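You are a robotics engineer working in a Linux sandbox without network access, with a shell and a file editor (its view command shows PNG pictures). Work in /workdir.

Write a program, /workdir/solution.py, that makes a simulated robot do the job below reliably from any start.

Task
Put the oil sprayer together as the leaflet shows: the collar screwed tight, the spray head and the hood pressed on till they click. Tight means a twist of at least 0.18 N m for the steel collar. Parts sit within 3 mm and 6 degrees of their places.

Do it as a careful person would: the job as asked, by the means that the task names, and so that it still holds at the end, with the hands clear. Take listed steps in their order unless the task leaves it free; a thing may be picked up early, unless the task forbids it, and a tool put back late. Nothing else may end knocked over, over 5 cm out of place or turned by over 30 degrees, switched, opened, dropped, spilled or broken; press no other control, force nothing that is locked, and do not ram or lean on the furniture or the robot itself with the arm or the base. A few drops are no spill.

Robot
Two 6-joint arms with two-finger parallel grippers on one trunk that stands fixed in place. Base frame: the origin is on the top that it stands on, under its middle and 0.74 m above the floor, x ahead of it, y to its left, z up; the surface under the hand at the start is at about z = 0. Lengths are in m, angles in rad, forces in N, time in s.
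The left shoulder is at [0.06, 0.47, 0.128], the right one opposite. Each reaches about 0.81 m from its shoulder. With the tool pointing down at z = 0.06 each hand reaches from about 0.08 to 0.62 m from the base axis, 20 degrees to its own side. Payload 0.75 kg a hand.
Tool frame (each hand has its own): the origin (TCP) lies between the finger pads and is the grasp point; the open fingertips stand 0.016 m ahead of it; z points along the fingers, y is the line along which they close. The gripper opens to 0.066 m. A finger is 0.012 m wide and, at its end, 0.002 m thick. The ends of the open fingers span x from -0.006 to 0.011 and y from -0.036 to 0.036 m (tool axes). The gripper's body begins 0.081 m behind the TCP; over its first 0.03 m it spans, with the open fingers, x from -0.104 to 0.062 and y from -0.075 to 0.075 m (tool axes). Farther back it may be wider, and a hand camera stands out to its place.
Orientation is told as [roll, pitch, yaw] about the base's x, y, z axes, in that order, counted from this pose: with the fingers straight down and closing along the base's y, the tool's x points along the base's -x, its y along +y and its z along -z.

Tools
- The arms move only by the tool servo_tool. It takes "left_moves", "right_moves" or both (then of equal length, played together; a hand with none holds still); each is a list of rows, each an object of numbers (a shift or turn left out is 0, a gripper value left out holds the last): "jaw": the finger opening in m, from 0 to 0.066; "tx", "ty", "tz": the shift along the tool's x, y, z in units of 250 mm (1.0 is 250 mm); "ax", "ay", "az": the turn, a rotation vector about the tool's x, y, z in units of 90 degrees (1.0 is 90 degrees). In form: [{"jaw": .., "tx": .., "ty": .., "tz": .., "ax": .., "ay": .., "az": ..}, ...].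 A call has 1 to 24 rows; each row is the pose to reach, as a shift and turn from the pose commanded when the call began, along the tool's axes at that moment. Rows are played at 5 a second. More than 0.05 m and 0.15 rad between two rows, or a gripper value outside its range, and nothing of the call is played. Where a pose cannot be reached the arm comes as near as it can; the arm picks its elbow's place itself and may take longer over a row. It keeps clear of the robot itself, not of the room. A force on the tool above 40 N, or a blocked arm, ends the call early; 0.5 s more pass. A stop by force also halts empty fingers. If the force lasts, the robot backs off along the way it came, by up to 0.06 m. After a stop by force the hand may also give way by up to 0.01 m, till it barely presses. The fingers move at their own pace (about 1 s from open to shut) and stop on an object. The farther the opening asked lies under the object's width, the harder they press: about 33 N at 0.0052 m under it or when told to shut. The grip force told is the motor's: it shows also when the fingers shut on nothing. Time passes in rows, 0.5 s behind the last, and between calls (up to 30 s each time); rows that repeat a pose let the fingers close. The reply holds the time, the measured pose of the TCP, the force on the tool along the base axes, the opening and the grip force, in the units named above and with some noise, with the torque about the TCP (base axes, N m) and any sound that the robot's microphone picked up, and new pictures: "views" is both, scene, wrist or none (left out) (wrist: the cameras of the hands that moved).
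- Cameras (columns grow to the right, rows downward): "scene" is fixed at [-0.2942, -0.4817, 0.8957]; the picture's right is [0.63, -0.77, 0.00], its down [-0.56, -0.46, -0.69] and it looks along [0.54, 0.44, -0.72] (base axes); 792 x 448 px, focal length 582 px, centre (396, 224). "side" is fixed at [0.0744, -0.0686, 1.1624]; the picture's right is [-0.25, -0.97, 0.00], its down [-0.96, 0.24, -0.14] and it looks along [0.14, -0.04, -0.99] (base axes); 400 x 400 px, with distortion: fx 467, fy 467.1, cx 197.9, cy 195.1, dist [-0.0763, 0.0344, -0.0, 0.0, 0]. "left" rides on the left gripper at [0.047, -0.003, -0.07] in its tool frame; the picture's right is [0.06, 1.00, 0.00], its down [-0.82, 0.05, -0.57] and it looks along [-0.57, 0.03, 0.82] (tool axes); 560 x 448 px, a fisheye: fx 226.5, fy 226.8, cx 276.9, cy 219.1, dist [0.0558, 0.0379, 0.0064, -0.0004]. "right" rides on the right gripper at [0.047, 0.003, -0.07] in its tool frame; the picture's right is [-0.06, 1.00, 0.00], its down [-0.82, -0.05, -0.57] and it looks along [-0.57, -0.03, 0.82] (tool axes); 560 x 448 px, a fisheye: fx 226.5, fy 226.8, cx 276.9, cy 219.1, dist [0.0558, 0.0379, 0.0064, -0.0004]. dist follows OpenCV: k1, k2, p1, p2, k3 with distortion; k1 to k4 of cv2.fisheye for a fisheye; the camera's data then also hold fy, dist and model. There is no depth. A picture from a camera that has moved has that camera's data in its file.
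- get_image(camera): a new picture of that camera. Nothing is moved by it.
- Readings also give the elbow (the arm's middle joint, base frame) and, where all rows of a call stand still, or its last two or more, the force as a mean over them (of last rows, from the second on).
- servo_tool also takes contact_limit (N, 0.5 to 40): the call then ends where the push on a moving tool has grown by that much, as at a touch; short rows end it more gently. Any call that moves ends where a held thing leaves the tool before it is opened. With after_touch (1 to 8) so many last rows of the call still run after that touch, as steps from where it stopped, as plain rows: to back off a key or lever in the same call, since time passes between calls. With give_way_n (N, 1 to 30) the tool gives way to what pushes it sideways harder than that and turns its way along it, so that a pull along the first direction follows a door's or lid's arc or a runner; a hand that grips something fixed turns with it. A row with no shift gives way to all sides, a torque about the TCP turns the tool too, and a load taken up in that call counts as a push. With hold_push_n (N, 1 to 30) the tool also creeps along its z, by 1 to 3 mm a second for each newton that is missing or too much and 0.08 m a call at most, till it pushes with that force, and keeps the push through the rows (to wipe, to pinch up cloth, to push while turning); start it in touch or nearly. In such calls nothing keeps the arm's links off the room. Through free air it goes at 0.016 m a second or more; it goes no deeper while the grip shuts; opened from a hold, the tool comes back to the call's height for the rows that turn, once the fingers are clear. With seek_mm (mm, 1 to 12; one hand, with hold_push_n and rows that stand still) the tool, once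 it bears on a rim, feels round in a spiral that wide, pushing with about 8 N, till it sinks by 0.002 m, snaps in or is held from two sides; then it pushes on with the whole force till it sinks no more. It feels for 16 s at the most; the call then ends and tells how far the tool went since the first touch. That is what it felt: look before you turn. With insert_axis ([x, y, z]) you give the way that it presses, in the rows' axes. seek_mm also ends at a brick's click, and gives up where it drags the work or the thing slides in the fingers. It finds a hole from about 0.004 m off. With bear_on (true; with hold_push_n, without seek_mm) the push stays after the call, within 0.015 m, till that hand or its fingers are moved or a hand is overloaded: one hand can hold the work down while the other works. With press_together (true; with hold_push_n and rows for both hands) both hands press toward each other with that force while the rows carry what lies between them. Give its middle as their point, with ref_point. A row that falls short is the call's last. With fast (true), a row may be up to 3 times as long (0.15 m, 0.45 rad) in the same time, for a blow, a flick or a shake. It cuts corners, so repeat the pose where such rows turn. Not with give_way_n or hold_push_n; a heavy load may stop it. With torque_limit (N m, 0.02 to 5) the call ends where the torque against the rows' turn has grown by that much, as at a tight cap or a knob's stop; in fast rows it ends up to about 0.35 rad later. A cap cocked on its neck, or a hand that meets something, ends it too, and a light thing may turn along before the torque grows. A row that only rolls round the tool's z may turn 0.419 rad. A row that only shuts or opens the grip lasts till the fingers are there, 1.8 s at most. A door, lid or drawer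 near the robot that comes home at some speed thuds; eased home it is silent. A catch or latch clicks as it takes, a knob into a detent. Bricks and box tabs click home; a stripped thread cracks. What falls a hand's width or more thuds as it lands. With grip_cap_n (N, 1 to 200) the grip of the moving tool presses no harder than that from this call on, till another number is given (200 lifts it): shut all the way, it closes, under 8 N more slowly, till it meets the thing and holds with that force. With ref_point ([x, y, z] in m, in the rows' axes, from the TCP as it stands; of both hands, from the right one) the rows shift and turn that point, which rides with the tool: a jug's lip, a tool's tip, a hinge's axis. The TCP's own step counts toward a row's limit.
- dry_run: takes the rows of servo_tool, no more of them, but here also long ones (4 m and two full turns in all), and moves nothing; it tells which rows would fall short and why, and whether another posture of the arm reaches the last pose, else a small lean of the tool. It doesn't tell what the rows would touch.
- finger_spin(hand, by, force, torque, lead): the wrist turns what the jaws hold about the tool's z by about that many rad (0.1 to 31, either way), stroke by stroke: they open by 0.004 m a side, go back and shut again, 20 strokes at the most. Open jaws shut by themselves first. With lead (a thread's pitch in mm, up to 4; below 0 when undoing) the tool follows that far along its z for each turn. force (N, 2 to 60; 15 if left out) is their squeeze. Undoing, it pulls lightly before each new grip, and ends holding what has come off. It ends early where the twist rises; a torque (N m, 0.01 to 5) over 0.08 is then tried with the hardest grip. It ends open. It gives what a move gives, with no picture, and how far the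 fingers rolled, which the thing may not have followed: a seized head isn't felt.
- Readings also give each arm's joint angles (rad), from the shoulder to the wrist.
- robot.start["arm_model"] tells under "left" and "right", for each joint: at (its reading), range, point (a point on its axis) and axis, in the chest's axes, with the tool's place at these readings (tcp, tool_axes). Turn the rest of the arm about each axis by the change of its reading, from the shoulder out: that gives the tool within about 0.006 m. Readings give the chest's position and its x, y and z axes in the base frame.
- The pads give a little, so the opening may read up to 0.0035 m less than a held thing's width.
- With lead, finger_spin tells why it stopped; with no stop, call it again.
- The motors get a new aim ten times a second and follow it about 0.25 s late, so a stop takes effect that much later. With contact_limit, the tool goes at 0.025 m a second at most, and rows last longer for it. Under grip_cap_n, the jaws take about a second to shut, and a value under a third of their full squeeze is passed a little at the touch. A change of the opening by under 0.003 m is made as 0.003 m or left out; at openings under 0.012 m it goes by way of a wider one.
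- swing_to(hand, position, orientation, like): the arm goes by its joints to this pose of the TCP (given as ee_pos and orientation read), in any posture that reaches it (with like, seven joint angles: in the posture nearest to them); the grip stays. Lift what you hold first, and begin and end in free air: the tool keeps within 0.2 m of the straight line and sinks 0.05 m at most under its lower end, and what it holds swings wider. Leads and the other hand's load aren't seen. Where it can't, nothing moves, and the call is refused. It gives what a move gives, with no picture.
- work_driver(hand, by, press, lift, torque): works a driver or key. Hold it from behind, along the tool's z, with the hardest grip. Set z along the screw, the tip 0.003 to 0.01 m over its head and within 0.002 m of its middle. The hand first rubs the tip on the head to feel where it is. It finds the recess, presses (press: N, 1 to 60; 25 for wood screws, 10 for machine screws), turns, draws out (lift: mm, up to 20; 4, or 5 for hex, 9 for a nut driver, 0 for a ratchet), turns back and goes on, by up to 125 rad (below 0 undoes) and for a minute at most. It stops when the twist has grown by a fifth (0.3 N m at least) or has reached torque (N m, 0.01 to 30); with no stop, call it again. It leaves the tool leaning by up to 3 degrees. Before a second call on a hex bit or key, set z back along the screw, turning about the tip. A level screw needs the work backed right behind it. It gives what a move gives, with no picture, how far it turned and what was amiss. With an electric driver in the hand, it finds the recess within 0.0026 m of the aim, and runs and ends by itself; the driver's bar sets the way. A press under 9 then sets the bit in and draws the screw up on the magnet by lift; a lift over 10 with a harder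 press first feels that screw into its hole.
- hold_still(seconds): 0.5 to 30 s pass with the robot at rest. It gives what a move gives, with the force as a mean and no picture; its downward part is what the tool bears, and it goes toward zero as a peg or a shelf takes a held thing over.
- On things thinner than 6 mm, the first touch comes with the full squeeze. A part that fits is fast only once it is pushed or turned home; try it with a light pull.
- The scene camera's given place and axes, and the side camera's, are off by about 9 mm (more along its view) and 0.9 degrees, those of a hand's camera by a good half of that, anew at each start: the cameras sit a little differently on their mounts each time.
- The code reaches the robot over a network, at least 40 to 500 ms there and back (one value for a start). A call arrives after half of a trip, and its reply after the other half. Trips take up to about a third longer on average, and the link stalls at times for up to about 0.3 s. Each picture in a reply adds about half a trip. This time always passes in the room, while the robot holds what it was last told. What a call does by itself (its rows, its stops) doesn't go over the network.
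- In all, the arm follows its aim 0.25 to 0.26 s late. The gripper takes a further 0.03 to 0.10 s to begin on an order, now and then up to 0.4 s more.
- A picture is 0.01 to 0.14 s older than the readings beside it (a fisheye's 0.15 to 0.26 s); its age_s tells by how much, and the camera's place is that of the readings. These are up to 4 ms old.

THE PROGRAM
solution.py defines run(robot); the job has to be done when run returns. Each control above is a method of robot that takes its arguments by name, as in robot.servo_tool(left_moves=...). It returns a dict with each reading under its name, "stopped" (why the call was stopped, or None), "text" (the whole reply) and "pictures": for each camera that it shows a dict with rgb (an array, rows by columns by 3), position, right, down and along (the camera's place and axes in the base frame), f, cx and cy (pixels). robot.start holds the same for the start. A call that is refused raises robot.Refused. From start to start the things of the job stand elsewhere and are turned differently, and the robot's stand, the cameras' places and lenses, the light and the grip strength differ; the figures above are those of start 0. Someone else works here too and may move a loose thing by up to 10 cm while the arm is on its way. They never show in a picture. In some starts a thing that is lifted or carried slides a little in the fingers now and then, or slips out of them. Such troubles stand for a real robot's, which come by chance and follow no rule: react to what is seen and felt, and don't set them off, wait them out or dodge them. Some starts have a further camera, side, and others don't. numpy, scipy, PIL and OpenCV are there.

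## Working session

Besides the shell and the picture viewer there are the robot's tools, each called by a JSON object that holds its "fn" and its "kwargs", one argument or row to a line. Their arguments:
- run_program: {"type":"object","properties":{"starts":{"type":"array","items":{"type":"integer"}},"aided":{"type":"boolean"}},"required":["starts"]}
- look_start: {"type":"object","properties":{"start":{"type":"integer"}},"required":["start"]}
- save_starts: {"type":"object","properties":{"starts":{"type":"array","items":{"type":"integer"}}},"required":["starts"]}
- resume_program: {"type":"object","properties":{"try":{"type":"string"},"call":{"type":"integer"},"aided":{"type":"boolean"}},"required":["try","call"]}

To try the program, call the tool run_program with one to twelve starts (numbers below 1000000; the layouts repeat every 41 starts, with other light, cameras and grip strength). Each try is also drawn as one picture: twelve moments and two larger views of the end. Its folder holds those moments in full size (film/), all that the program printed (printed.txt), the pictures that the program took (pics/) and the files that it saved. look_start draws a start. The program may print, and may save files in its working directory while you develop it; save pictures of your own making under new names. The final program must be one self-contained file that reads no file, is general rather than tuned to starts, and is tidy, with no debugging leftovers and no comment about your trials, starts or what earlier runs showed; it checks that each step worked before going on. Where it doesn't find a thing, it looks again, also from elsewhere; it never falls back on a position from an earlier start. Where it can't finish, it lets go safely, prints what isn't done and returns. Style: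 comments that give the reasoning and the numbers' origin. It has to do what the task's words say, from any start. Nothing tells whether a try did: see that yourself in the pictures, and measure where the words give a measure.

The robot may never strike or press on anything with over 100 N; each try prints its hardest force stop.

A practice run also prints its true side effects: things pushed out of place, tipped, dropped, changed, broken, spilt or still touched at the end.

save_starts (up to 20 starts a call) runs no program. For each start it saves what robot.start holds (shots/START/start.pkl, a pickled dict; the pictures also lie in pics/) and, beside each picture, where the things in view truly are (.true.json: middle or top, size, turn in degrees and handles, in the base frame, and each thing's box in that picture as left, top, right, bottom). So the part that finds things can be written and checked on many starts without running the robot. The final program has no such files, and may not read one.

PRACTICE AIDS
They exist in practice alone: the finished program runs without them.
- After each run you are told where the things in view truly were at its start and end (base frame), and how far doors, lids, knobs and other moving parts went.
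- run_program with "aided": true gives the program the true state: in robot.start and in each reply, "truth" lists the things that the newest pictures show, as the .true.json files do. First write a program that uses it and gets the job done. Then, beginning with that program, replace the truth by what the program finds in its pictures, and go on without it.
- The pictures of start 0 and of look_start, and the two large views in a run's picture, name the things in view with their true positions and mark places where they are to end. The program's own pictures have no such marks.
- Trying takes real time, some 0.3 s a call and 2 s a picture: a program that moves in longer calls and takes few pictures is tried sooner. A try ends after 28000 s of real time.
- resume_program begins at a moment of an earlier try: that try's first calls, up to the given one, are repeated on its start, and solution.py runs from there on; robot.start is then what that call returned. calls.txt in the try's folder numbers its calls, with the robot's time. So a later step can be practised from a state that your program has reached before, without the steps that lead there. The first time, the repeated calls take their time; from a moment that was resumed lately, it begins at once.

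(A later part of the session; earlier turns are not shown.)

```bash
cd /workdir && wc -l src/* && cat src/00_head.py src/10_arm.py src/20_view.py src/30_shapes.py
```

```text
   71 src/00_head.py
  257 src/10_arm.py
  142 src/20_view.py
  213 src/30_shapes.py
   93 src/35_fit.py
   79 src/40_search.py
  133 src/50_bench.py
  285 src/60_plan.py
  248 src/70_hands.py
  235 src/80_job.py
 1756 total
"""Puts the oil sprayer together: filter tube, pump, collar, spray head, hood."""
from collections import namedtuple
from contextlib import suppress
from functools import cache, cached_property
from itertools import product

import cv2
import numpy as np
from scipy.spatial.distance import cdist
from scipy.spatial.transform import Rotation

UP = np.array([0.0, 0.0, 1.0])


class Trouble(Exception):
    """A step did not work out."""


class FellShort(Trouble):
    """An arm could not take a pose from the posture that it was in."""


# ---------------------------------------------------------------- small maths

def unit(v):
    return v / (np.linalg.norm(v, axis=-1, keepdims=True) + 1e-12)


def norm(v):
    return np.linalg.norm(v, axis=-1)


def turn(vector):
    """Rotation matrix of a rotation vector."""
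    return cv2.Rodrigues(np.asarray(vector, float))[0]


def turn_of(matrix):
    return Rotation.from_matrix(matrix).as_rotvec()


def rx(a):
    c, s = np.cos(a), np.sin(a)
    return np.array([[1, 0, 0], [0, c, -s], [0, s, c]])


def ry(a):
    c, s = np.cos(a), np.sin(a)
    return np.array([[c, 0, s], [0, 1, 0], [-s, 0, c]])


def rz(a):
    c, s = np.cos(a), np.sin(a)
    return np.array([[c, -s, 0], [s, c, 0], [0, 0, 1]])


def cross(a, b):
    return np.stack([a[..., 1] * b[..., 2] - a[..., 2] * b[..., 1],
                     a[..., 2] * b[..., 0] - a[..., 0] * b[..., 2],
                     a[..., 0] * b[..., 1] - a[..., 1] * b[..., 0]], -1)


def dot(a, b):
    return (a * b).sum(-1)


def attitude(yaw=0.0, lean=0.0):
    """Tool axes. Without lean the fingers point down, and at yaw 0 the camera looks ahead.
    The lean is about the jaws' line; above 0 it raises the camera's side."""
    return rz(yaw) @ np.diag([-1.0, 1.0, -1.0]) @ ry(lean)


# ---------------------------------------------------------------- the arms

# Link lengths as robot.start["arm_model"] gives them: the elbow's set-off, upper arm,
# forearm, wrist to TCP. The three wrist axes meet in a point.
SET_OFF, UPPER_ARM, FOREARM, HAND = 0.0596, 0.3, 0.3, 0.1995
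REAL_JOINTS = [0, 1, 3, 4, 5, 6]      # the readings' third joint is a dummy
OPEN = 0.066
# How far each joint yields to a torque (rad per N m). Shoulder and elbow are measured, by
# pushing down with 22 N; the wrist's motors are half as strong.
YIELD = np.array([0.003, 0.003, 0.003, 0.006, 0.006, 0.006])


def row(shift=(0, 0, 0), swing=(0, 0, 0), jaw=None):
    """A servo_tool row from a shift (m) and a turn (rad) in the tool's axes."""
    numbers = dict(zip(("tx", "ty", "tz", "ax", "ay", "az"), np.r_[np.divide(shift, 0.25), np.divide(swing, np.pi / 2)].tolist()))
    return numbers if jaw is None else dict(numbers, jaw=float(jaw))


class Arm:
    """One arm: what its motors read, where it truly is, and how to get it somewhere."""

    def __init__(self, rig, name):
        self.rig, self.name = rig, name
        self.side = 1 if name == "left" else -1
        model = rig.reply["arm_model"][name]
        self.shoulder = np.add(model["point"][1], rig.reply["chest position"]).round(3)
        # The left arm's roll joints count the other way round.
        self.sign = np.array([-1, 1, 1, -1, 1, -1]) if name == "left" else np.ones(6)
        self.limit = np.abs(np.array(model["range"])[REAL_JOINTS]) * [-1, 1]
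        self.limit[2, 0] *= -1
        # Found by calibrate(): six joint offsets, the camera's shift and turn on its
        # mount, and the give of shoulder, elbow and wrist per N m.
        self.errors = np.zeros(15)
        self.mount = None
        self.q = np.array(rig.reply[name + "_joint angles"])[REAL_JOINTS] * self.sign
        self.read()
        self.way = np.zeros(6)        # which way each joint last turned
        self.opening = OPEN
        self.load = None              # the part in the fingers, in the tool's frame
        self.way_out = None           # while it is down among things: the pose it came from

    # -- kinematics

    def chain(self, q):
        """Shoulder, elbow and wrist, the joint axes, and the TCP's place and axes."""
        r0 = rz(q[0])
        r1 = r0 @ ry(q[1])
        r2 = r1 @ ry(q[2] - np.pi / 2)
        r3 = r2 @ rx(q[3])
        r4 = r3 @ ry(q[4])
        elbow = self.shoulder + r1 @ [SET_OFF, 0, UPPER_ARM]
        wrist = elbow + FOREARM * r2[:, 0]
        axes = np.array([UP, r0[:, 1], r0[:, 1], r2[:, 0], r3[:, 1], r4[:, 0]])
        return elbow, wrist, axes, wrist + HAND * r4[:, 0], r4 @ rx(q[5]) @ ry(np.pi / 2)

    def inverse(self, place, axes):
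        """Joint angles of a pose, with the wrist bent either way; none beyond reach."""
        w = place - HAND * axes[:, 2] - self.shoulder
        out, far, bone = np.hypot(w[0], w[1]), norm(w), np.hypot(SET_OFF, UPPER_ARM)
        cosine = (far ** 2 + bone ** 2 - FOREARM ** 2) / (2 * far * bone)
        if cosine > 1:
            return []
        rise = np.arctan2(w[2], out) + np.arccos(cosine)
        q0, q1 = np.arctan2(w[1], w[0]), np.arctan2(UPPER_ARM, SET_OFF) - rise
        dip = -np.arctan2(w[2] - bone * np.sin(rise), out - bone * np.cos(rise))
        m = (rz(q0) @ ry(dip)).T @ axes @ ry(-np.pi / 2)
        return [np.array([q0, q1, dip - q1 + np.pi / 2, np.arctan2(s * m[1, 0], -s * m[2, 0]),
                          s * np.arccos(np.clip(m[0, 0], -1, 1)), np.arctan2(s * m[0, 1], s * m[0, 2])])
                for s in (1, -1)]

    def weight_torque(self, q):
        """The arm's weight on its joints (N m), from rough link masses."""
        elbow, wrist, axes, place, _ = self.chain(q)
        origins = np.array([self.shoulder, self.shoulder, elbow, wrist, wrist, wrist])
        torque = np.zeros(6)
        for n, mass, centre in ((2, 0.8, (self.shoulder + elbow) / 2), (3, 0.75, (elbow + wrist) / 2),
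                                (6, 0.9, 0.58 * wrist + 0.42 * place)):
            torque[:n] += dot(cross(centre - origins[:n], -9.81 * mass * UP), axes[:n])
        return torque

    def slip(self, torque, errors=None):
        """True joint angles less the read ones."""
        e = self.errors if errors is None else errors
        return e[:6] + np.array([0, e[12], e[13], 0, e[14], 0]) * torque

    def pose(self, q=None, slip=None):
        """The TCP's true place and axes at these readings."""
        q = self.q if q is None else q
        place, axes = self.chain(q + (self.slip(self.weight_torque(q)) if slip is None else slip))[3:]
        return self.rig.level @ place + self.rig.lift, self.rig.level @ axes

    def solve(self, place, axes, like, margin=0.04):
        """The readings at which the TCP truly has this pose, with the wrist nearest to
        `like`; None if there are none."""
        back = self.rig.level.T
        both = self.inverse(back @ (place - self.rig.lift), back @ axes)
        if not both:
            return None
        q = min(both, key=lambda q: np.abs(q - like)[3:5].sum())
        q = q - self.slip(self.weight_torque(q))
        inside = (q > self.limit[:, 0] + margin) & (q < self.limit[:, 1] - margin)
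        return q if inside.all() else None

    # -- readings

    def read(self):
        reply, name = self.rig.reply, self.name
        axes = Rotation.from_euler("xyz", reply[name + "_orientation"]).as_matrix() @ attitude()
        self.as_read = np.array(reply[name + "_ee_pos"]), axes
        self.q = self.exact(*self.as_read, np.array(reply[name + "_joint angles"])[REAL_JOINTS] * self.sign)
        self.gap = reply[name + "_finger_gap"]
        self.force = np.array(reply[name + "_force"]) #dev
        self.twist = reply[name + "_wrist_torque"][2]

    def jacobian(self, q, point=np.zeros(3)):
        """How each joint shifts a point that rides with the tool, and turns the tool."""
        elbow, wrist, joint_axes, place, axes = self.chain(q)
        origins = np.array([self.shoulder, self.shoulder, elbow, wrist, wrist, wrist])
        return np.vstack([cross(joint_axes, place + axes @ point - origins).T, joint_axes.T])

    def exact(self, place, axes, q):
        """Sharpens joint readings (2 mrad steps) by the TCP's pose (0.1 mm steps)."""
        now, now_axes = self.chain(q)[3:]
        rows = np.vstack([self.jacobian(q) * np.repeat([1, 0.2], 3)[:, None], 0.05 * np.eye(6)])
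        miss = np.r_[place - now, 0.2 * turn_of(axes @ now_axes.T), np.zeros(6)]
        return q + np.linalg.lstsq(rows, miss, rcond=None)[0]

    # -- moving

    def play(self, q):
        """How far each joint rests behind its command, from friction (rad). Measured by
        turning the joints to and fro; the shoulder's grows with its load."""
        return np.array([0.0015, 0.007 + 0.0017 * self.weight_torque(q)[1], 0.0065, 0.0012, 0.0028, 0.001])

    def follow(self, path):
        """Takes the joints through the readings in `path`. Each command leads its joint by
        the joint's play, so that a joint that turns round does not stand idle. At the end
        the lead is taken back, or the arm would creep on by 0.3 mm a second."""
        for first in range(0, len(path), 22):
            at, way, aims = self.q, np.zeros(6), []
            for q in path[first:first + 22]:
                moves = np.abs(q - at) > 0.0008
                way, at = np.where(moves, np.sign(q - at), way), np.where(moves, q, at)
                aims.append(at + way * self.play(at))
            self.way = np.where(way != 0, way, self.way)
            start, start_axes = self.chain(self.q)[3:]
            poses = [self.chain(aim)[3:] for aim in aims + [aims[-1], at]]
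            self.servo([row(start_axes.T @ (place - start), turn_of(start_axes.T @ axes)) for place, axes in poses])

    def servo(self, rows, **options):
        """Plays rows. Any stop is trouble, but for one on a torque limit that was asked for."""
        reply = self.rig.call("servo_tool", **{self.name + "_moves": rows}, **options)
        stop = reply["stopped"] or ""
        if "left the tool" in stop:
            self.load = None
        if stop and not ("torque_limit" in options and "torque" in stop):
            raise Trouble(f"the {self.name} arm was {stop.split(';')[0]}")
        if "out of reach" in reply["text"]:
            raise FellShort(f"the {self.name} arm fell short")
        return reply

    def line_path(self, place, axes, step=0.025):
        """Readings along a straight line to a true pose."""
        here, here_axes = self.pose()
        swing = turn_of(axes @ here_axes.T)
        count = int(max(norm(place - here) / step, norm(swing) / 0.1)) + 1
        path = [self.q]
        for share in np.arange(1, count + 1) / count:
            q = self.solve(here + share * (place - here), turn(share * swing) @ here_axes, path[-1])
            if q is None or np.abs(q - path[-1]).max() > 0.35:
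                raise Trouble(f"the {self.name} arm cannot follow the line")
            path.append(q)
        return path[1:]

    def joint_path(self, goal, start=None):
        """Readings along a straight line in joint angles, within a row's limits."""
        start = self.q if start is None else start
        poses = [self.chain(start + share * (goal - start))[3:] for share in np.linspace(0, 1, 9)]
        pace = max(max(norm(b[0] - a[0]) / 0.025, norm(turn_of(a[1].T @ b[1])) / 0.11)
                   for a, b in zip(poses, poses[1:]))
        count = int(8 * pace) + 1
        return [start + (goal - start) * k / count for k in range(1, count + 1)]

    def line(self, place, axes, step):
        """Goes straight to a true pose, by `step` a row."""
        self.follow(self.line_path(place, axes, step))

    def settle(self, place, axes, point=np.zeros(3), across=0.0009, height=0.0015):
        """Corrects until a point that rides with the tool is where this pose puts it, to
        within `across` and `height`, and the tool's axes are right to a degree. A joint that
        turns round lands off by up to a third of its play, so each correction uses the set
        of joints that promises the least error."""
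        weights = 1 / np.array([across, across, height, 0.02, 0.02, 0.02])
        for _ in range(5):
            now, now_axes = self.pose()
            miss = weights * np.r_[place + axes @ point - now - now_axes @ point, turn_of(axes @ now_axes.T)]
            if norm(miss) < 1:
                return
            rows, options = weights[:, None] * self.jacobian(self.q, point), []
            for used in product((0, 1), repeat=6):
                step = np.linalg.lstsq(np.vstack([rows * used, 10 * np.eye(6)]), np.r_[miss, np.zeros(6)], rcond=None)[0]
                scatter = norm(rows.T) * used * (0.0005 + 0.2 * self.play(self.q) * (step * self.way < 0))
                options.append((np.hypot(norm(rows @ step - miss), norm(scatter)), step))
            self.follow(self.joint_path(self.q + min(options[1:], key=lambda option: option[0])[1]))
        say('settle failed',miss/weights*1000) #dev

    def press(self, place, axes, force):
        """Goes to a pose and bears down there. The arm yields a mm per newton,
        so each joint is led by what it will yield; that keeps the tool from tilting. The
        push is taken back in the same call."""
        goal = self.line_path(place, axes)[-1]
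        lead = YIELD * (self.jacobian(self.q)[:3].T @ (-force * UP))
        path = [self.q + share * (goal + lead - self.q) for share in np.linspace(0.1, 1, 10)]
        self.follow(path + [goal + share * lead for share in (1, 1, 1, 1, 1, 0.75, 0.5, 0.25, 0)])

    def open(self, gap=None):
        """Opens the jaws; as far as the last time, if no gap is given."""
        self.opening = gap or self.opening
        self.servo([row(jaw=self.opening)] * 4, grip_cap_n=200)

    def shut(self, force=200):
        self.servo([row(jaw=0.0)] * 4, grip_cap_n=force)

    def holds(self, width):
        """The pads give, so the opening reads up to 3.5 mm less than the width held."""
        return -0.005 < self.gap - width < 0.002

    def look(self):
        """A picture from this hand, with the readings of that moment."""
        return View(self, self.servo([row()], views="wrist")["pictures"][self.name])


class Rig:
    """The robot, with its last reply."""

    def __init__(self, robot):
        self.robot, self.reply = robot, robot.start
        self.clicked = False      # whether a click was heard since this was last cleared
        # The calibrated arms agree with each other, but the table may lie a few mm and
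        # mrad off in their frame. This turn and shift put it at z = 0.
        self.level, self.lift = np.eye(3), np.zeros(3)
        self.arms = [Arm(self, "left"), Arm(self, "right")]

    def call(self, tool, **arguments):
        try:
            self.reply = getattr(self.robot, tool)(**arguments)
        except self.robot.Refused as refusal:
< truncated lines 332-406 >
...s own axes."""
        flat = (pixels - self.middle) / self.focal
        angles = np.linspace(0, 1.6, 400)
        angle = np.interp(norm(flat), self.bend(angles), angles)[..., None]
        return np.concatenate([unit(flat) * np.sin(angle), np.cos(angle)], -1)


# The spread to expect of Arm.errors: joints 2 to 3 degrees, the camera's mount 4 mm and
# half a degree (the maker's figures), and a give of a few mrad per N m.
ERROR_SPREAD = np.array([0.04] * 6 + [0.004] * 3 + [0.007] * 3 + [0.001, 0.002, 0.004])


def matches(views):
    """SIFT matches between all pairs of views: view numbers, rays and a weight."""
    sift = cv2.SIFT_create(1500, contrastThreshold=0.01, enable_precise_upscale=True)
    found = []
    for view in views:
        grey = cv2.cvtColor(view.rgb, cv2.COLOR_RGB2GRAY)
        points, codes = sift.detectAndCompute(grey, (cv2.blur(grey, (9, 9)) > 60).astype(np.uint8))
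        pixels = np.array([p.pt for p in points])
        found.append((pixels, view.rays(pixels), np.sqrt(codes / codes.sum(1, keepdims=True)),
                      np.array([p.size for p in points])))
    pairs = []
    for i, (pixels, rays, codes, sizes) in enumerate(found):
        for j, (pixels_j, rays_j, codes_j, sizes_j) in enumerate(found[:i]):
            if norm(views[i].tcp - views[j].tcp) + norm(views[i].centre - views[j].centre) < 0.04:
                continue
            alike = codes @ codes_j.T
            each, best = np.arange(len(codes)), alike.argmax(1)
            top, mutual = alike[each, best], alike.argmax(0)[best] == each
            alike[each, best] = 0
            # Lowe's ratio test; what stays put in the picture is a finger.
            good = mutual & (1 - top < 0.5 * (1 - alike.max(1))) & (norm(pixels - pixels_j[best]) > 12)
            weight = 1 / np.sqrt(1 + (sizes ** 2 + sizes_j[best] ** 2) / 64)
            pairs.append((np.full(good.sum(), i), np.full(good.sum(), j), rays[good], rays_j[best[good]], weight[good]))
    return [np.concatenate(column) for column in zip(*pairs)]


def calibrate(arms, views):
    """Finds both arms' errors: those with which matched rays meet. Returns the matched points."""
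    for arm in arms:
        shifts, turns = zip(*[view.given_mount for view in views if view.arm is arm])
        arm.mount = np.mean(shifts, 0), Rotation.from_matrix(turns).mean().as_matrix()
    for view in views:
        view.locate()
    first, second, rays_1, rays_2, weight = matches(views)

    def lines(x):
        for view in views:
            view.locate(x.reshape(2, -1)[arms.index(view.arm)] * ERROR_SPREAD)
        centres, axes = np.array([v.centre for v in views]), np.array([v.axes for v in views])
        return (centres[first], np.einsum("nij,nj->ni", axes[first], rays_1),
                centres[second], np.einsum("nij,nj->ni", axes[second], rays_2))

    def misses(x):
        """By how many pixels each pair of rays fails to meet."""
        c1, r1, c2, r2 = lines(x)
        n1, n2 = cross(c1 - c2, r1), cross(c1 - c2, r2)
        return views[0].focal[0] * weight * dot(n1, r2) / np.sqrt(dot(n1, n1) + dot(n2, n2) + 1e-6)

    x = np.zeros(2 * len(ERROR_SPREAD))
    for scale in (24, 16, 8, 4, 2, 1, 1):      # pixels: 6 degrees are 24
        miss = misses(x)
        slope = np.array([(misses(x + 1e-3 * e) - miss) / 1e-3 for e in np.eye(len(x))])
        step = np.zeros(len(x))
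        for _ in range(8):
            trust = 1 / (1 + ((miss + step @ slope) / scale) ** 2) ** 2 / scale ** 2
            step = -np.linalg.solve((slope * trust) @ slope.T + np.eye(len(x)), (slope * trust) @ miss + x)
        x = x + step
    for arm, errors in zip(arms, x.reshape(2, -1)):
        arm.errors = errors * ERROR_SPREAD
    good = np.abs(misses(x)) < 1.5
    c1, r1, c2, r2 = (part[good] for part in lines(x))
    across = cross(r1, r2)
    depth = dot(cross(c2 - c1, r2), across) / dot(across, across)
    return (c1 + depth[:, None] * r1)[(depth > 0.05) & (norm(across) > 0.15)]


# ---------------------------------------------------------------- the things' shapes

BOARD_TOP = 0.012


class Lathe:
    """A turned part. Its own z runs up its axis from the middle of its foot."""

    def __init__(self, name, profile, rings=(), slope=0.0, glass=False):
        """profile: its outside as (height, radius) in mm, from the foot up; rings: further
        circles that show, such as a bore's rim; slope: of its axis when it lies (rad)."""
        self.part, self.name, self.slope, self.glass = self, name, slope, glass
        self.profile = np.array(profile) / 1000
        self.rings = np.array(list(rings) if glass else list(profile) + list(rings)) / 1000
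        self.walls = np.array([np.r_[a, b] for a, b in zip(self.profile, self.profile[1:]) if b[0] > a[0]])
        self.length, self.radius = self.profile.max(0)

    def distance(self, points):
        """From points to the part's outside; below 0 within it."""
        low, r_low, high, r_high = self.walls.T[:, :, None]
        height = np.clip(points[:, 2], low, high)
        out = norm(points[:, :2]) - r_low - (r_high - r_low) * (height - low) / (high - low)
        return np.where(height == points[:, 2], out, np.hypot(np.maximum(out, 0), points[:, 2] - height)).min(0)

    def meets(self, eye, points, reach=1.0):
        """Which rays from the eye through the points enter the part, within `reach` of their length."""
        low, r_low, high, r_high = self.walls.T[:, :, None]
        way = points - eye
        ends = (np.array([low + 0.0002, high - 0.0002]) - eye[2]) / (way[:, 2] + 1e-9)
        first, last = np.maximum(ends.min(0), 0), np.minimum(ends.max(0), reach)
        nearest = np.clip(-(way[:, :2] @ eye[:2]) / (dot(way[:, :2], way[:, :2]) + 1e-12), first, last)
        at = eye + nearest[..., None] * way
        radius = r_low + (r_high - r_low) * (at[..., 2] - low) / (high - low)
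        return ((first < last) & (norm(at[..., :2]) < radius - 0.0003)).any(0)

    def outline(self, eye, step):
        """The edges seen from the eye: points, the edges' directions, and on which side of
        each the part lies (1 or -1; 0 for an edge within the silhouette)."""
        points, along = [], []
        bearing = np.arctan2(eye[1], eye[0])
        for height, radius in self.rings:
            angle = bearing + np.linspace(0, 2 * np.pi, 2 * int(np.pi * radius / step) + 4, endpoint=False)
            points.append(np.c_[radius * np.cos(angle), radius * np.sin(angle), np.full(len(angle), height)])
            along.append(np.c_[-np.sin(angle), np.cos(angle), 0 * angle])
        for low, r_low, high, r_high in self.walls:
            cosine = (r_low + (eye[2] - low) * (r_high - r_low) / (high - low)) / (norm(eye[:2]) + 1e-9)
            for angle in bearing + np.arccos(cosine) * np.array([1, -1]) if abs(cosine) < 1 else ():
                a, b = (np.array([r * np.cos(angle), r * np.sin(angle), h]) for h, r in ((low, r_low), (high, r_high)))
                count = int(norm(cross(b - a, unit(a - eye))) / step)
                points.append(a + (np.arange(count)[:, None] + 0.5) / max(count, 1) * (b - a))
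                along.append(np.tile(unit(b - a), (count, 1)))
        points, along = np.concatenate(points), np.concatenate(along)
        if not self.glass:
            seen = ~self.meets(eye, points)
            points, along = points[seen], along[seen]
        aside = 0.001 * unit(cross(along, points - eye))
        return points, along, 1.0 * self.meets(eye, points + aside, 9) - self.meets(eye, points - aside, 9)


class Stack:
    """The bottle with the parts that are on it, each with the height of its foot."""

    def __init__(self, seats):
        self.part, self.name, self.seats = BOTTLE, BOTTLE.name, {BOTTLE: 0.0, **seats}
        self.length = max(seat + part.length for part, seat in self.seats.items())

    def distance(self, points):
        return np.min([part.distance(points - seat * UP) for part, seat in self.seats.items()], 0)

    def meets(self, eye, points, reach=1.0, but=None):
        return np.any([part.meets(eye - seat * UP, points - seat * UP, reach) & (part is not but) & (not part.glass)
                       for part, seat in self.seats.items()], 0)

    def outline(self, eye, step):
        edges = []
        for part, seat in self.seats.items():
            points, along, inside = part.outline(eye - seat * UP, step)
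            seen = ~self.meets(eye, points + seat * UP, but=part)
            edges.append((points[seen] + seat * UP, along[seen], inside[seen]))
        return [np.concatenate(column) for column in zip(*edges)]


class Fingers:
    """A hand's two fingers, in its tool frame, as the other hand's camera sees them."""

    length = 0.0

    def __init__(self, gap):
        self.gap = gap

    def meets(self, eye, points, margin=0.0008):
        at = points + np.arange(0, 0.09, 0.0007)[:, None, None] * unit(eye - points)
        z, x0, x1, y0, y1 = np.array([(z, x0, x1, *ys) for z, x0, x1, ys in FINGER[::-1]]).T
        x0, x1, y0, y1 = (np.interp(at[..., 2], z, edge) for edge in (x0, x1, y0, y1))
        out = np.abs(at[..., 1]) - self.gap / 2
        return (np.min([z[-1] - at[..., 2], at[..., 0] - x0, x1 - at[..., 0], out - y0, y1 - out], 0) > -margin).any(0)

    def outline(self, eye, step):
        """The tips, and the four edges that run straight from each for 51 mm."""
        points, along = [], []
        for side in (1, -1):
            tip, _, root = (FINGER_CORNERS[:3] + [0, self.gap / 2, 0]) * [1, side, 1]
            for a, b in (*zip(tip, root), tip[[1, 3]]):
                points.append(np.linspace(a, b, int(norm(b - a) / step) + 2)[1:-1])
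                along.append(np.tile(unit(b - a), (len(points[-1]), 1)))
        points, along = np.concatenate(points), np.concatenate(along)
        seen = ~self.meets(eye, points, -0.0004)
        return points[seen], along[seen], np.zeros(seen.sum())


class Slab:
    """The flat top of the board or the block, with its holes. Its own y is its long way."""

    def __init__(self, name, width, depth, height, corner=0.0, holes=(), pale=0):
        """corner: radius of its corners; pale: 1 if it is paler than what lies round it."""
        self.name, self.half, self.length = name, np.array([width, depth]) / 2, height
        self.corner, self.holes, self.pale = corner, holes, pale

    def distance(self, points):
        out = np.c_[np.abs(points[:, :2]) - self.half, points[:, 2] - self.length]
        return norm(np.maximum(out, 0)) + np.minimum(out.max(1), 0)

    def meets(self, eye, points):
        corner = np.r_[self.half, self.length]
        ends = (np.array([-corner, corner])[:, None] - eye) / (points - eye + 1e-9)
        return np.maximum(ends.min(0).max(1), 0) < np.minimum(ends.max(0).min(1), 1)

    def outline(self, eye, step):
        points, along = [], []
        for k in range(4):
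            out, long = self.half[::(-1) ** k]
            run = np.linspace(-1, 1, int(long / step)) * (long - self.corner)
            points.append(np.c_[0 * run + out, run, 0 * run + self.length] @ rz(k * np.pi / 2).T)
            along.append(np.tile(rz(k * np.pi / 2)[:, 1], (len(run), 1)))
        for y, radius in self.holes:
            angle = np.linspace(0, 2 * np.pi, int(6 * radius / step) + 4, endpoint=False)
            points.append(np.c_[radius * np.cos(angle), y + radius * np.sin(angle), 0 * angle + self.length])
            along.append(np.c_[-np.sin(angle), np.cos(angle), 0 * angle])
        points = np.concatenate(points)
        return points, np.concatenate(along), np.full(len(points), self.pale)


# Measured in side views of each part held before a hand camera.
BOTTLE = Lathe("bottle", [(0, 26), (83, 26), (96, 17), (112, 17)],
               [(112, 16.5), (112, 14), (101, 17.5), (3, 23.3)], glass=True)
NECK = Lathe("bottle's top", [(60, 26), (83, 26), (96, 17), (112, 17)], [(112, 16.5), (112, 14), (101, 17.5)], glass=True)
FILTER = Lathe("filter tube", [(0, 12), (92, 12), (92, 16.5), (94, 16.5)], [(93.5, 9.6)], slope=0.05)
PUMP = Lathe("pump", [(0, 2.5), (50, 2.5), (50, 3.5), (56, 8.2), (87, 8.2), (87, 16), (89.5, 16), (89.5, 8),
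                      (105, 8), (105, 3.7), (117, 3.7)], slope=0.157)
COLLAR = Lathe("collar", [(0, 22), (20.5, 21.5), (20.5, 14.5), (29, 14.2)], [(29, 10.2), (0, 18.5)])
HEAD = Lathe("spray head", [(0, 10), (19, 9.8)], [(0, 4)])
HOOD = Lathe("hood", [(0, 19), (38.5, 19), (40.5, 17.5)], [(0, 15.2)])
PARTS = [BOTTLE, FILTER, PUMP, COLLAR, HEAD, HOOD]
CAPS = (HEAD, HOOD)
# Heights of a part's foot over the bottle's foot, from side views: where it meets an edge
# that it has to pass, where it comes to rest by its weight, and where it is home.
EDGES = {FILTER: [0.112], PUMP: [0.114, 0.064], COLLAR: [0.144, 0.1165], HEAD: [0.144], HOOD: [0.155, 0.1275]}
ENTRY = {part: edges[0] for part, edges in EDGES.items()}
REST = {FILTER: 0.02, PUMP: 0.027, COLLAR: 0.1045, HEAD: 0.143, HOOD: 0.124}
HOME = {FILTER: 0.02, PUMP: 0.027, COLLAR: 0.0985, HEAD: 0.1355, HOOD: 0.1195}
BOARD = Slab("board", 0.28, 0.56, BOARD_TOP, corner=0.02, pale=1)
BLOCK = Slab("drying block", 0.06, 0.15, 0.04, holes=[(-0.04, 0.013), (0.04, 0.0035)])


class Placed:
    """A shape somewhere: its origin and its axes, in the base frame or in a tool's."""

    def __init__(self, shape, origin, axes, quality=0.0):
        self.shape, self.origin, self.axes, self.quality = shape, np.array(origin, float), axes, quality
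        self.axis = axes[:, 2]

    def at(self, height):
        return self.origin + height * self.axis

    @property
    def middle(self):
        return self.at(self.shape.length / 2)

    def moved(self, shift):
        return Placed(self.shape, self.origin + shift, self.axes, self.quality)

    def swung(self, swing, pivot):
        return Placed(self.shape, pivot + turn(swing) @ (self.origin - pivot), turn(swing) @ self.axes, self.quality)

    def distance(self, points):
        return self.shape.distance(self.local(points))

    def local(self, points):
        return (points - self.origin) @ self.axes

    def carried(self, place, axes):
        """From a tool's frame to the base frame, the tool being at this pose."""
        return Placed(self.shape, place + axes @ self.origin, axes @ self.axes, self.quality)

    def gripped(self, place, axes):
        """From the base frame to that of a tool at this pose."""
        return self.carried(-axes.T @ place, axes.T)


STANDING, LYING, INVERTED = "standing", "lying", "upside down"


def resting(shape, way, spot, yaw=0.0):
    """A shape at rest with its middle over a spot (x, y, height of what it rests on)."""
    tilt, lift = 0.0 if way == STANDING else np.pi, shape.length / 2
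    if way == LYING:
        tilt = np.pi / 2 - shape.part.slope
        height, radius = shape.part.profile.T
        lift = (radius * np.sin(tilt) + (shape.length / 2 - height) * np.cos(tilt)).max()
    axes = rz(yaw) @ ry(tilt)
    return Placed(shape, spot + lift * UP - shape.length / 2 * axes[:, 2], axes)
```

```bash
cd /workdir && cat src/35_fit.py src/40_search.py src/50_bench.py
```

```text
# ---------------------------------------------------------------- fitting shapes to pictures

def sample(image, pixels):
    pixels = pixels.astype(np.float32)
    return cv2.remap(image, pixels[..., 0], pixels[..., 1], cv2.INTER_LINEAR)


def evidence(thing, view, reach, others=()):
    """Looks across each edge of a thing, `reach` pixels to either side, in half pixels.
    Returns the edges' points, how a shift of each moves it across in the picture (pixels
    per m), and the evidence for an edge at each offset: about 1 at a clear one, 0 on average."""
    eye = thing.local(view.centre)
    distance = norm(view.centre - thing.middle)
    points, along, inside = thing.shape.outline(eye, max(3 * distance / view.focal[0], 0.001))
    points, along = thing.origin + points @ thing.axes.T, along @ thing.axes.T
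    pixels = view.project(points)
    seen = sample(view.free, pixels[None])[0] > 0.99
    for other in others:
        seen &= ~other.shape.meets(other.local(view.centre), other.local(points))
    if seen.sum() < 4:
        return None
    points, along, inside, pixels = points[seen], along[seen], inside[seen], pixels[seen]
    jacobian = (view.project(points[:, None] + 1e-5 * np.eye(3)) - pixels[:, None]) / 1e-5
    tangent = unit(np.einsum("ni,nij->nj", along, jacobian))
    normal = tangent[:, ::-1] * [1, -1]
    across = np.einsum("nij,nj->ni", jacobian, normal)
    inside = inside * np.sign(dot(across, cross(along, points - view.centre)))
    line = pixels[:, None] + np.arange(-2 * reach, 2 * reach + 1)[:, None] / 2 * normal[:, None]
    du, dv = sample(view.slopes[0], line), sample(view.slopes[1], line)
    step = du * normal[:, None, :1] + dv * normal[:, None, 1:]
    slant = du * tangent[:, None, :1] + dv * tangent[:, None, 1:]

    def peaks(value, rest):
        """Scaled by the greatest within 2 pixels, so that faint edges count like strong ones."""
        return value / (cv2.dilate(np.abs(value), np.ones((1, 9), np.uint8)) + rest)

    # The floors are the slopes that grain of wood and of the picture reach.
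    found = peaks(dot(step, step), 4 * dot(slant, slant) + 0.02 ** 2)
    # All parts are bluer than wood, which tells their silhouettes from their shadows' edges.
    before_wood = unit(points - view.centre)[:, 2] < -0.4
    found += 0.5 * (inside * before_wood)[:, None] * peaks(step[..., 2] - step[..., 0], 0.015)
    free = sample(view.free, line)
    found = free * (found - (found * free).sum(1, keepdims=True) / free.sum(1, keepdims=True))
    return points, across, found


def fit(thing, views, spread, pivot, others=(), blur=0.5, rounds=2):
    """Moves a thing so that its edges meet those in the views. Each row of `spread` is a
    way in which it may be off, at one standard deviation: a shift, then a turn about the
    pivot. The result's quality is the mean evidence along its edges."""
    random = np.random.default_rng(0)
    start, x, width = thing, np.zeros(len(spread)), 1.5
    for _ in range(rounds):
        slopes, tables = [], []
        scale = max(view.focal[0] / norm(view.centre - pivot) for view in views)
        size = norm(spread[:, :3]) + norm(spread[:, 3:]) * norm(thing.origin - pivot)
        reach = int(np.clip(2 * width * scale * size.max(), 7, 40))
        for view in views:
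            seen = evidence(thing, view, reach, others)
            if seen:
                points, across, found = seen
                slopes.append(np.c_[across, cross(points - pivot, across)] @ spread.T)
                tables.append(found)
        if not tables:
            return Placed(thing.shape, thing.origin, thing.axes, 0.0)
        slopes, table = 2 * np.concatenate(slopes), np.concatenate(tables).astype(np.float32)
        rows = np.arange(len(table), dtype=np.float32)[:, None]

        def gain(tries, table):
            columns = (slopes @ (tries - x).T + 2 * reach).astype(np.float32)
            return cv2.remap(table, columns, rows + 0 * columns, cv2.INTER_LINEAR).mean(0)

        # The cross-entropy method: the best tries of each batch shape the next one, and
        # the evidence is blurred as much as the tries lie apart.
        best, root = x, width * np.eye(len(x))
        for count in (600, 300, 150, 100, 100, 100):
            tries = best + np.r_[np.zeros((1, len(x))), random.normal(size=(count, len(x)))] @ root.T
            apart = np.sqrt(((slopes @ root) ** 2).sum(1).mean()) * count ** (-1 / len(x))
            gains = gain(tries, cv2.GaussianBlur(table, (0, 1), np.hypot(2 * blur, apart)))
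            order = np.argsort(0.004 * dot(tries, tries) - gains)
            best, elite = tries[order[:3]].mean(0), tries[order[:12]] - tries[order[0]]
            root = np.linalg.cholesky(0.8 * elite.T @ elite / 12 + 0.05 * root @ root.T)
        quality = gain(best[None], cv2.GaussianBlur(table, (0, 1), 2 * blur))[0] * len(table) / (len(table) + 15)
        x, width = best, 0.3 * width
        thing = start.swung(x @ spread[:, 3:], pivot).moved(x @ spread[:, :3])
    return Placed(thing.shape, thing.origin, thing.axes, quality)


def freedom(shifts=(), turns=()):
    """A spread for fit() from shifts and turns, each a vector as long as its deviation."""
    return np.array([np.r_[s, 0, 0, 0] for s in shifts] + [np.r_[0, 0, 0, t] for t in turns])


# ---------------------------------------------------------------- searching the table

CELL = 0.003
GRID = np.stack(np.meshgrid(np.arange(-0.06, 0.6, CELL), np.arange(-0.48, 0.48, CELL), indexing="ij"), -1)


def on_grid(height):
    return np.c_[GRID.reshape(-1, 2), np.full(GRID.size // 2, height)]


class Chart:
    """The edges in several views, laid over each other on level planes. Only what truly
    lies at a plane's height falls on the same cells in all of them."""

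    PIXELS, SPAN = 480, 3.0       # each view is redrawn as if looking straight down, 56 degrees to a side

    def __init__(self, views):
        self.views, self.planes = views, {}
        self.fields = [self.field(view) for view in views]

    def field(self, view):
        """Per pixel: the edge's direction as a doubled angle, the way to the bluer side, and a weight."""
        ticks = ((np.arange(self.PIXELS // 4) + 0.5) * 4 / self.PIXELS - 0.5) * self.SPAN
        rays = np.stack(np.broadcast_arrays(ticks[:, None], ticks[None], -1.0), -1)
        pixels = cv2.resize(view.project(view.centre + rays), (self.PIXELS, self.PIXELS))
        image = np.log(cv2.GaussianBlur(sample(view.rgb, pixels).astype(np.float32), (0, 0), 0.7) + 30)
        dx, dy = cv2.Scharr(image, -1, 0, 1) / 32, cv2.Scharr(image, -1, 1, 0) / 32
        xx, yy, xy = dot(dx, dx), dot(dy, dy), dot(dx, dy)
        blue = np.dstack([dx[..., 2] - dx[..., 0], dy[..., 2] - dy[..., 0]])
        weight = cv2.erode(sample(view.free, pixels), np.ones((3, 3))) * cv2.resize(norm(rays) ** -3, pixels.shape[:2])
        return np.float32(np.dstack([np.dstack([xx - yy, 2 * xy]) / (xx + yy + 0.03 ** 2)[..., None],
                                     blue / (norm(blue) + 0.02)[..., None]]) * weight[..., None]), np.float32(weight)

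    def plane(self, height):
        level = round(height / 0.004)
        if level not in self.planes:
            total, weights = 0, 0.3
            for view, (field, weight) in zip(self.views, self.fields):
                scale = self.PIXELS / self.SPAN / max(view.centre[2] - level * 0.004, 0.03)
                row, column = (GRID[0, 0] - view.centre[:2]) * scale + self.PIXELS / 2 - 0.5
                warp = np.array([[CELL * scale, 0, column], [0, CELL * scale, row]])
                how = dict(dsize=GRID.shape[1::-1], flags=cv2.INTER_LINEAR | cv2.WARP_INVERSE_MAP)
                total = total + cv2.warpAffine(cv2.blur(field, (3, 3)), warp, **how)
                weights = weights + cv2.warpAffine(weight, warp, **how)
            self.planes[level] = np.ascontiguousarray((total / weights[..., None]).transpose(2, 0, 1))
        return self.planes[level]

    def match(self, thing):
        """How well the outline of a thing at x = y = 0, seen from above, suits each cell."""
        eye = np.array([0.0, 0.001, 0.3])
        size = max(getattr(thing.shape, "half", [0.0]))
        points, along, inside = thing.shape.outline(thing.local(eye), 0.005 + size / 15)
        points, along = thing.origin + points @ thing.axes.T, along @ thing.axes.T
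        level = np.abs(along[:, 2]) < 0.6
        score = np.zeros(GRID.shape[:2], np.float32)
        for point, (x, y), side in zip(points[level], unit(along[level, :2]), inside[level]):
            kernel = np.float32([y * y - x * x, -2 * x * y, -side * y, side * x])
            i, j = np.round(point[:2] / CELL).astype(int)
            score += np.roll(np.tensordot(kernel, self.plane(point[2]), 1), (-i, -j), (0, 1))
        return score / level.sum()

    def peaks(self, things, allowed=True, count=1):
        """The best places for any of these things, each a centimetre clear of the better ones."""
        scores = np.array([self.match(thing) for thing in things])
        best, found = np.where(allowed, scores.max(0), -1), []
        for _ in range(count):
            cell = np.unravel_index(best.argmax(), best.shape)
            if best[cell] > 0:
                thing = things[scores[:, cell[0], cell[1]].argmax()]
                found.append(Placed(thing.shape, thing.origin + np.r_[GRID[cell], 0], thing.axes, best[cell]))
                best[found[-1].distance(on_grid(thing.middle[2])).reshape(best.shape) < 0.01] = -1
        return found


def nearest_views(views, point, count=8):
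    merit = [sample(view.free, view.project(point)[None, None])[0, 0] / norm(view.centre - point) for view in views]
    return [views[k] for k in np.argsort(merit)[::-1][:count] if merit[k] > 0]


# ---------------------------------------------------------------- what stands where

# Poses from which a hand looks over the table: x, y to its own side, z, yaw toward the
# other side, lean, and a tip sideways. They move every joint, as the calibration needs.
SURVEY = [(0.22, 0.30, 0.24, 0.0, 0.0, 0.0), (0.24, 0.18, 0.20, -0.6, 0.5, 0.3), (0.26, 0.20, 0.20, 0.0, 0.5, 0.4),
          (0.27, 0.03, 0.21, 0.1, -0.1, -0.1), (0.27, 0.10, 0.20, 0.7, 0.4, 0.0), (0.24, 0.30, 0.21, 0.9, -0.5, 0.0),
          (0.26, 0.10, 0.20, 1.6, 0.5, 0.0), (0.20, 0.04, 0.24, 2.1, 0.0, 0.0), (0.28, -0.02, 0.20, 2.7, 0.5, 0.0),
          (0.29, 0.23, 0.20, 3.2, 0.5, -0.3)]
EASY = np.array([0, 0, 0, 0, 1.5, 0])      # picks the posture with the wrist bent down
# The ways in which each part is looked for, with a weight that favours the usual one.
# An upside-down head or hood has the outline of a standing one.
WAYS = {BOTTLE: {STANDING: 1.0, LYING: 1.0}, FILTER: {STANDING: 1.0, LYING: 0.8}, PUMP: {LYING: 1.0, STANDING: 1.0},
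        COLLAR: {STANDING: 1.0, INVERTED: 0.7, LYING: 0.7}, HEAD: {STANDING: 1.0, LYING: 0.8},
        HOOD: {STANDING: 1.0, LYING: 0.8}}
# The least merit at which a search counts as having found a part: about half of what the
# part itself gives. The plainest parts come first, so that they are not taken for the others.
FOUND = {HOOD: 0.15, HEAD: 0.2, FILTER: 0.16, BOTTLE: 0.015, PUMP: 0.07, COLLAR: 0.07}
LEAFLET_SLOPE = 0.58      # it leans back by 30 degrees


def survey_angles(arm, shift):
    """The readings for the survey's poses, each moved by `shift`."""
    angles = [arm.solve(np.array([x, y * arm.side, z]) + shift, attitude(-arm.side * yaw, lean) @ rx(arm.side * tip), EASY)
              for x, y, z, yaw, lean, tip in SURVEY]
    return [q for q in angles if q is not None]


def way_of(thing):
    return LYING if abs(thing.axis[2]) < 0.5 else STANDING if thing.axis[2] > 0 else INVERTED


def hollow(thing, views):
    """How much darker the middle of a cap's foot is than its rim, less the same at its top
    (as logarithms): above 0 if the opening is where the model has it."""
    angle = np.linspace(0, 2 * np.pi, 12, endpoint=False)
    ring = np.c_[np.cos(angle), np.sin(angle), 0 * angle] @ thing.axes.T
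    bore, rim = thing.shape.rings[-1, 1], thing.shape.radius
    votes = [0.0]
    for view in views:
        for height, side in ((0, 1), (thing.shape.length, -1)):
            centre = thing.at(height)
            pixels = view.project(centre + np.array([0.4 * bore, (bore + rim) / 2])[:, None, None] * ring)
            if -side * unit(view.centre - centre) @ thing.axis > 0.35 and sample(view.free, pixels).min() > 0:
                inner, outer = np.log(np.median(sample(view.rgb, pixels).mean(-1), 1) + 10)
                votes.append(side * (outer - inner - 0.2))
    return np.sum(votes)


class Bench:
    """The things on the table, as last seen."""

    def __init__(self, rig):
        self.rig, self.things, self.leaflet = rig, {}, None

    def find_furniture(self, views, points):
        """Finds board and leaflet, and levels the frame by the board."""
        board = Chart(views).peaks([Placed(BOARD, np.zeros(3), rz(yaw)) for yaw in np.arange(-0.3, 0.31, 0.02)])[0]
        board = fit(board, views, freedom(np.diag([0.004, 0.004, 0.003]), np.diag([0.01, 0.01, 0.015])), board.origin)
        if board.quality < 0.3:
            raise Trouble("the board was not found")
        self.rig.level = turn(cross(board.axis, UP))
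        self.rig.lift = board.origin * [1, 1, 0] - self.rig.level @ board.origin
        self.things[BOARD] = board.carried(self.rig.lift, self.rig.level)
        for view in views:
            view.locate()
        # The leaflet's print gives hundreds of matched points on one sloping plane.
        x, y, z = (points @ self.rig.level.T + self.rig.lift).T
        above = (z > 0.03) & (z < 0.26) & (x > 0.3) & (np.abs(y) < 0.4)
        planes = [(np.sum(np.abs(feet - foot) < 0.005), foot, slant) for slant in np.linspace(-0.2, 0.2, 11)
                  for feet in [(x - LEAFLET_SLOPE * z - slant * y)[above]] for foot in np.arange(0.25, 0.7, 0.003)]
        self.leaflet = max(planes)[1:]

    def find_block(self, chart):
        block = chart.peaks([Placed(BLOCK, BOARD_TOP * UP, rz(yaw)) for yaw in np.arange(0, 2 * np.pi, 0.1)])[0]
        return fit(block, nearest_views(chart.views, block.middle),
                   freedom(np.diag([0.004, 0.004, 0.001]), [0.06 * UP]), block.origin)

    def floor(self, spots):
        """The height of the table or the board under these spots."""
        spots = np.asarray(spots)[..., :2]
        board = self.things[BOARD]
        return BOARD_TOP * (np.abs((spots - board.origin[:2]) @ board.axes[:2, :2]) < BOARD.half).all(-1)

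    def room(self, balls, without=(), ground=True):
        """The gap between each ball (x, y, z, radius) and the nearest thing."""
        points = balls[:, :3]
        x, y, z = points.T
        foot, slant = self.leaflet
        # The mast stands at the origin and leans back from 0.2 m up.
        gaps = [(foot + slant * y + LEAFLET_SLOPE * z - x) / np.hypot(1, LEAFLET_SLOPE),
                np.hypot(x + 0.3 * np.maximum(z - 0.2, 0), y) - 0.055]
        gaps += [thing.distance(points) for shape, thing in self.things.items() if shape not in (BOARD, *without)]
        if ground:
            gaps += [z, self.things[BOARD].distance(points)]
        return np.min(gaps, 0) - balls[:, 3]

    def screens(self, part):
        """The other things that may hide a part."""
        return [thing for shape, thing in self.things.items() if shape not in (BOARD, BOTTLE, part)]

    def refit(self, thing, views, doubt=0.003):
        """Fits a part that rests on something."""
        turns = [30 * doubt * UP, 0.03 * thing.axes[:, 1]] if way_of(thing) == LYING else []
        thing = fit(thing, nearest_views(views, thing.middle), freedom(np.diag([doubt, doubt, 0.001]), turns),
                    thing.middle, self.screens(thing.shape.part))
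        # A cap looks alike from both ends but for its opening.
        if thing.shape in (HEAD, HOOD) and hollow(thing, views) < 0:
            thing = Placed(thing.shape, thing.at(thing.shape.length), thing.axes @ ry(np.pi), thing.quality)
        return thing

    def search(self, shapes, chart):
        """The best match for a part in any of these shapes, and in any way in which it can
        rest; None if it is poor."""
        part, found = shapes[0].part, [(0.0, None)]
        cells = np.c_[on_grid(0.03), np.full(GRID.size // 2, 0.008)]      # no part is thinner about its middle
        reachable = np.all([norm(GRID - arm.shoulder[:2]) > 0.15 for arm in self.rig.arms], 0)
        for way, prior in WAYS[part].items():
            # The board's edges pass for a lying glass, so that is the last resort.
            if part is BOTTLE and max(merit for merit, _ in found) > FOUND[BOTTLE]:
                break
            # The block has holes for the two long parts to stand in.
            without = (part, BLOCK) if way == STANDING and part in (FILTER, PUMP) else (part,)
            allowed = reachable & (self.room(cells, without, ground=False) > 0).reshape(reachable.shape)
            yaws = np.arange(0, 2 * np.pi, min(0.015 / part.length, 0.4)) if way == LYING else [0.0]
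            for shape, level in product(shapes, (0.0, BOARD_TOP)):
                for guess in chart.peaks([resting(shape, way, level * UP, yaw) for yaw in yaws],
                                         allowed & (self.floor(GRID) == level), 4 if way == LYING else 2):
                    thing = self.refit(guess, chart.views)
                    found.append((prior * thing.quality * guess.quality, thing))
        merit, thing = max(found, key=lambda pair: pair[0])
        say('search',part.name,'merit %.3f'%merit,thing and (way_of(thing),thing.middle,round(float(thing.quality),2),getattr(thing.shape,'seats',{}).values())) #dev
        return thing if merit > FOUND[part] else None
```

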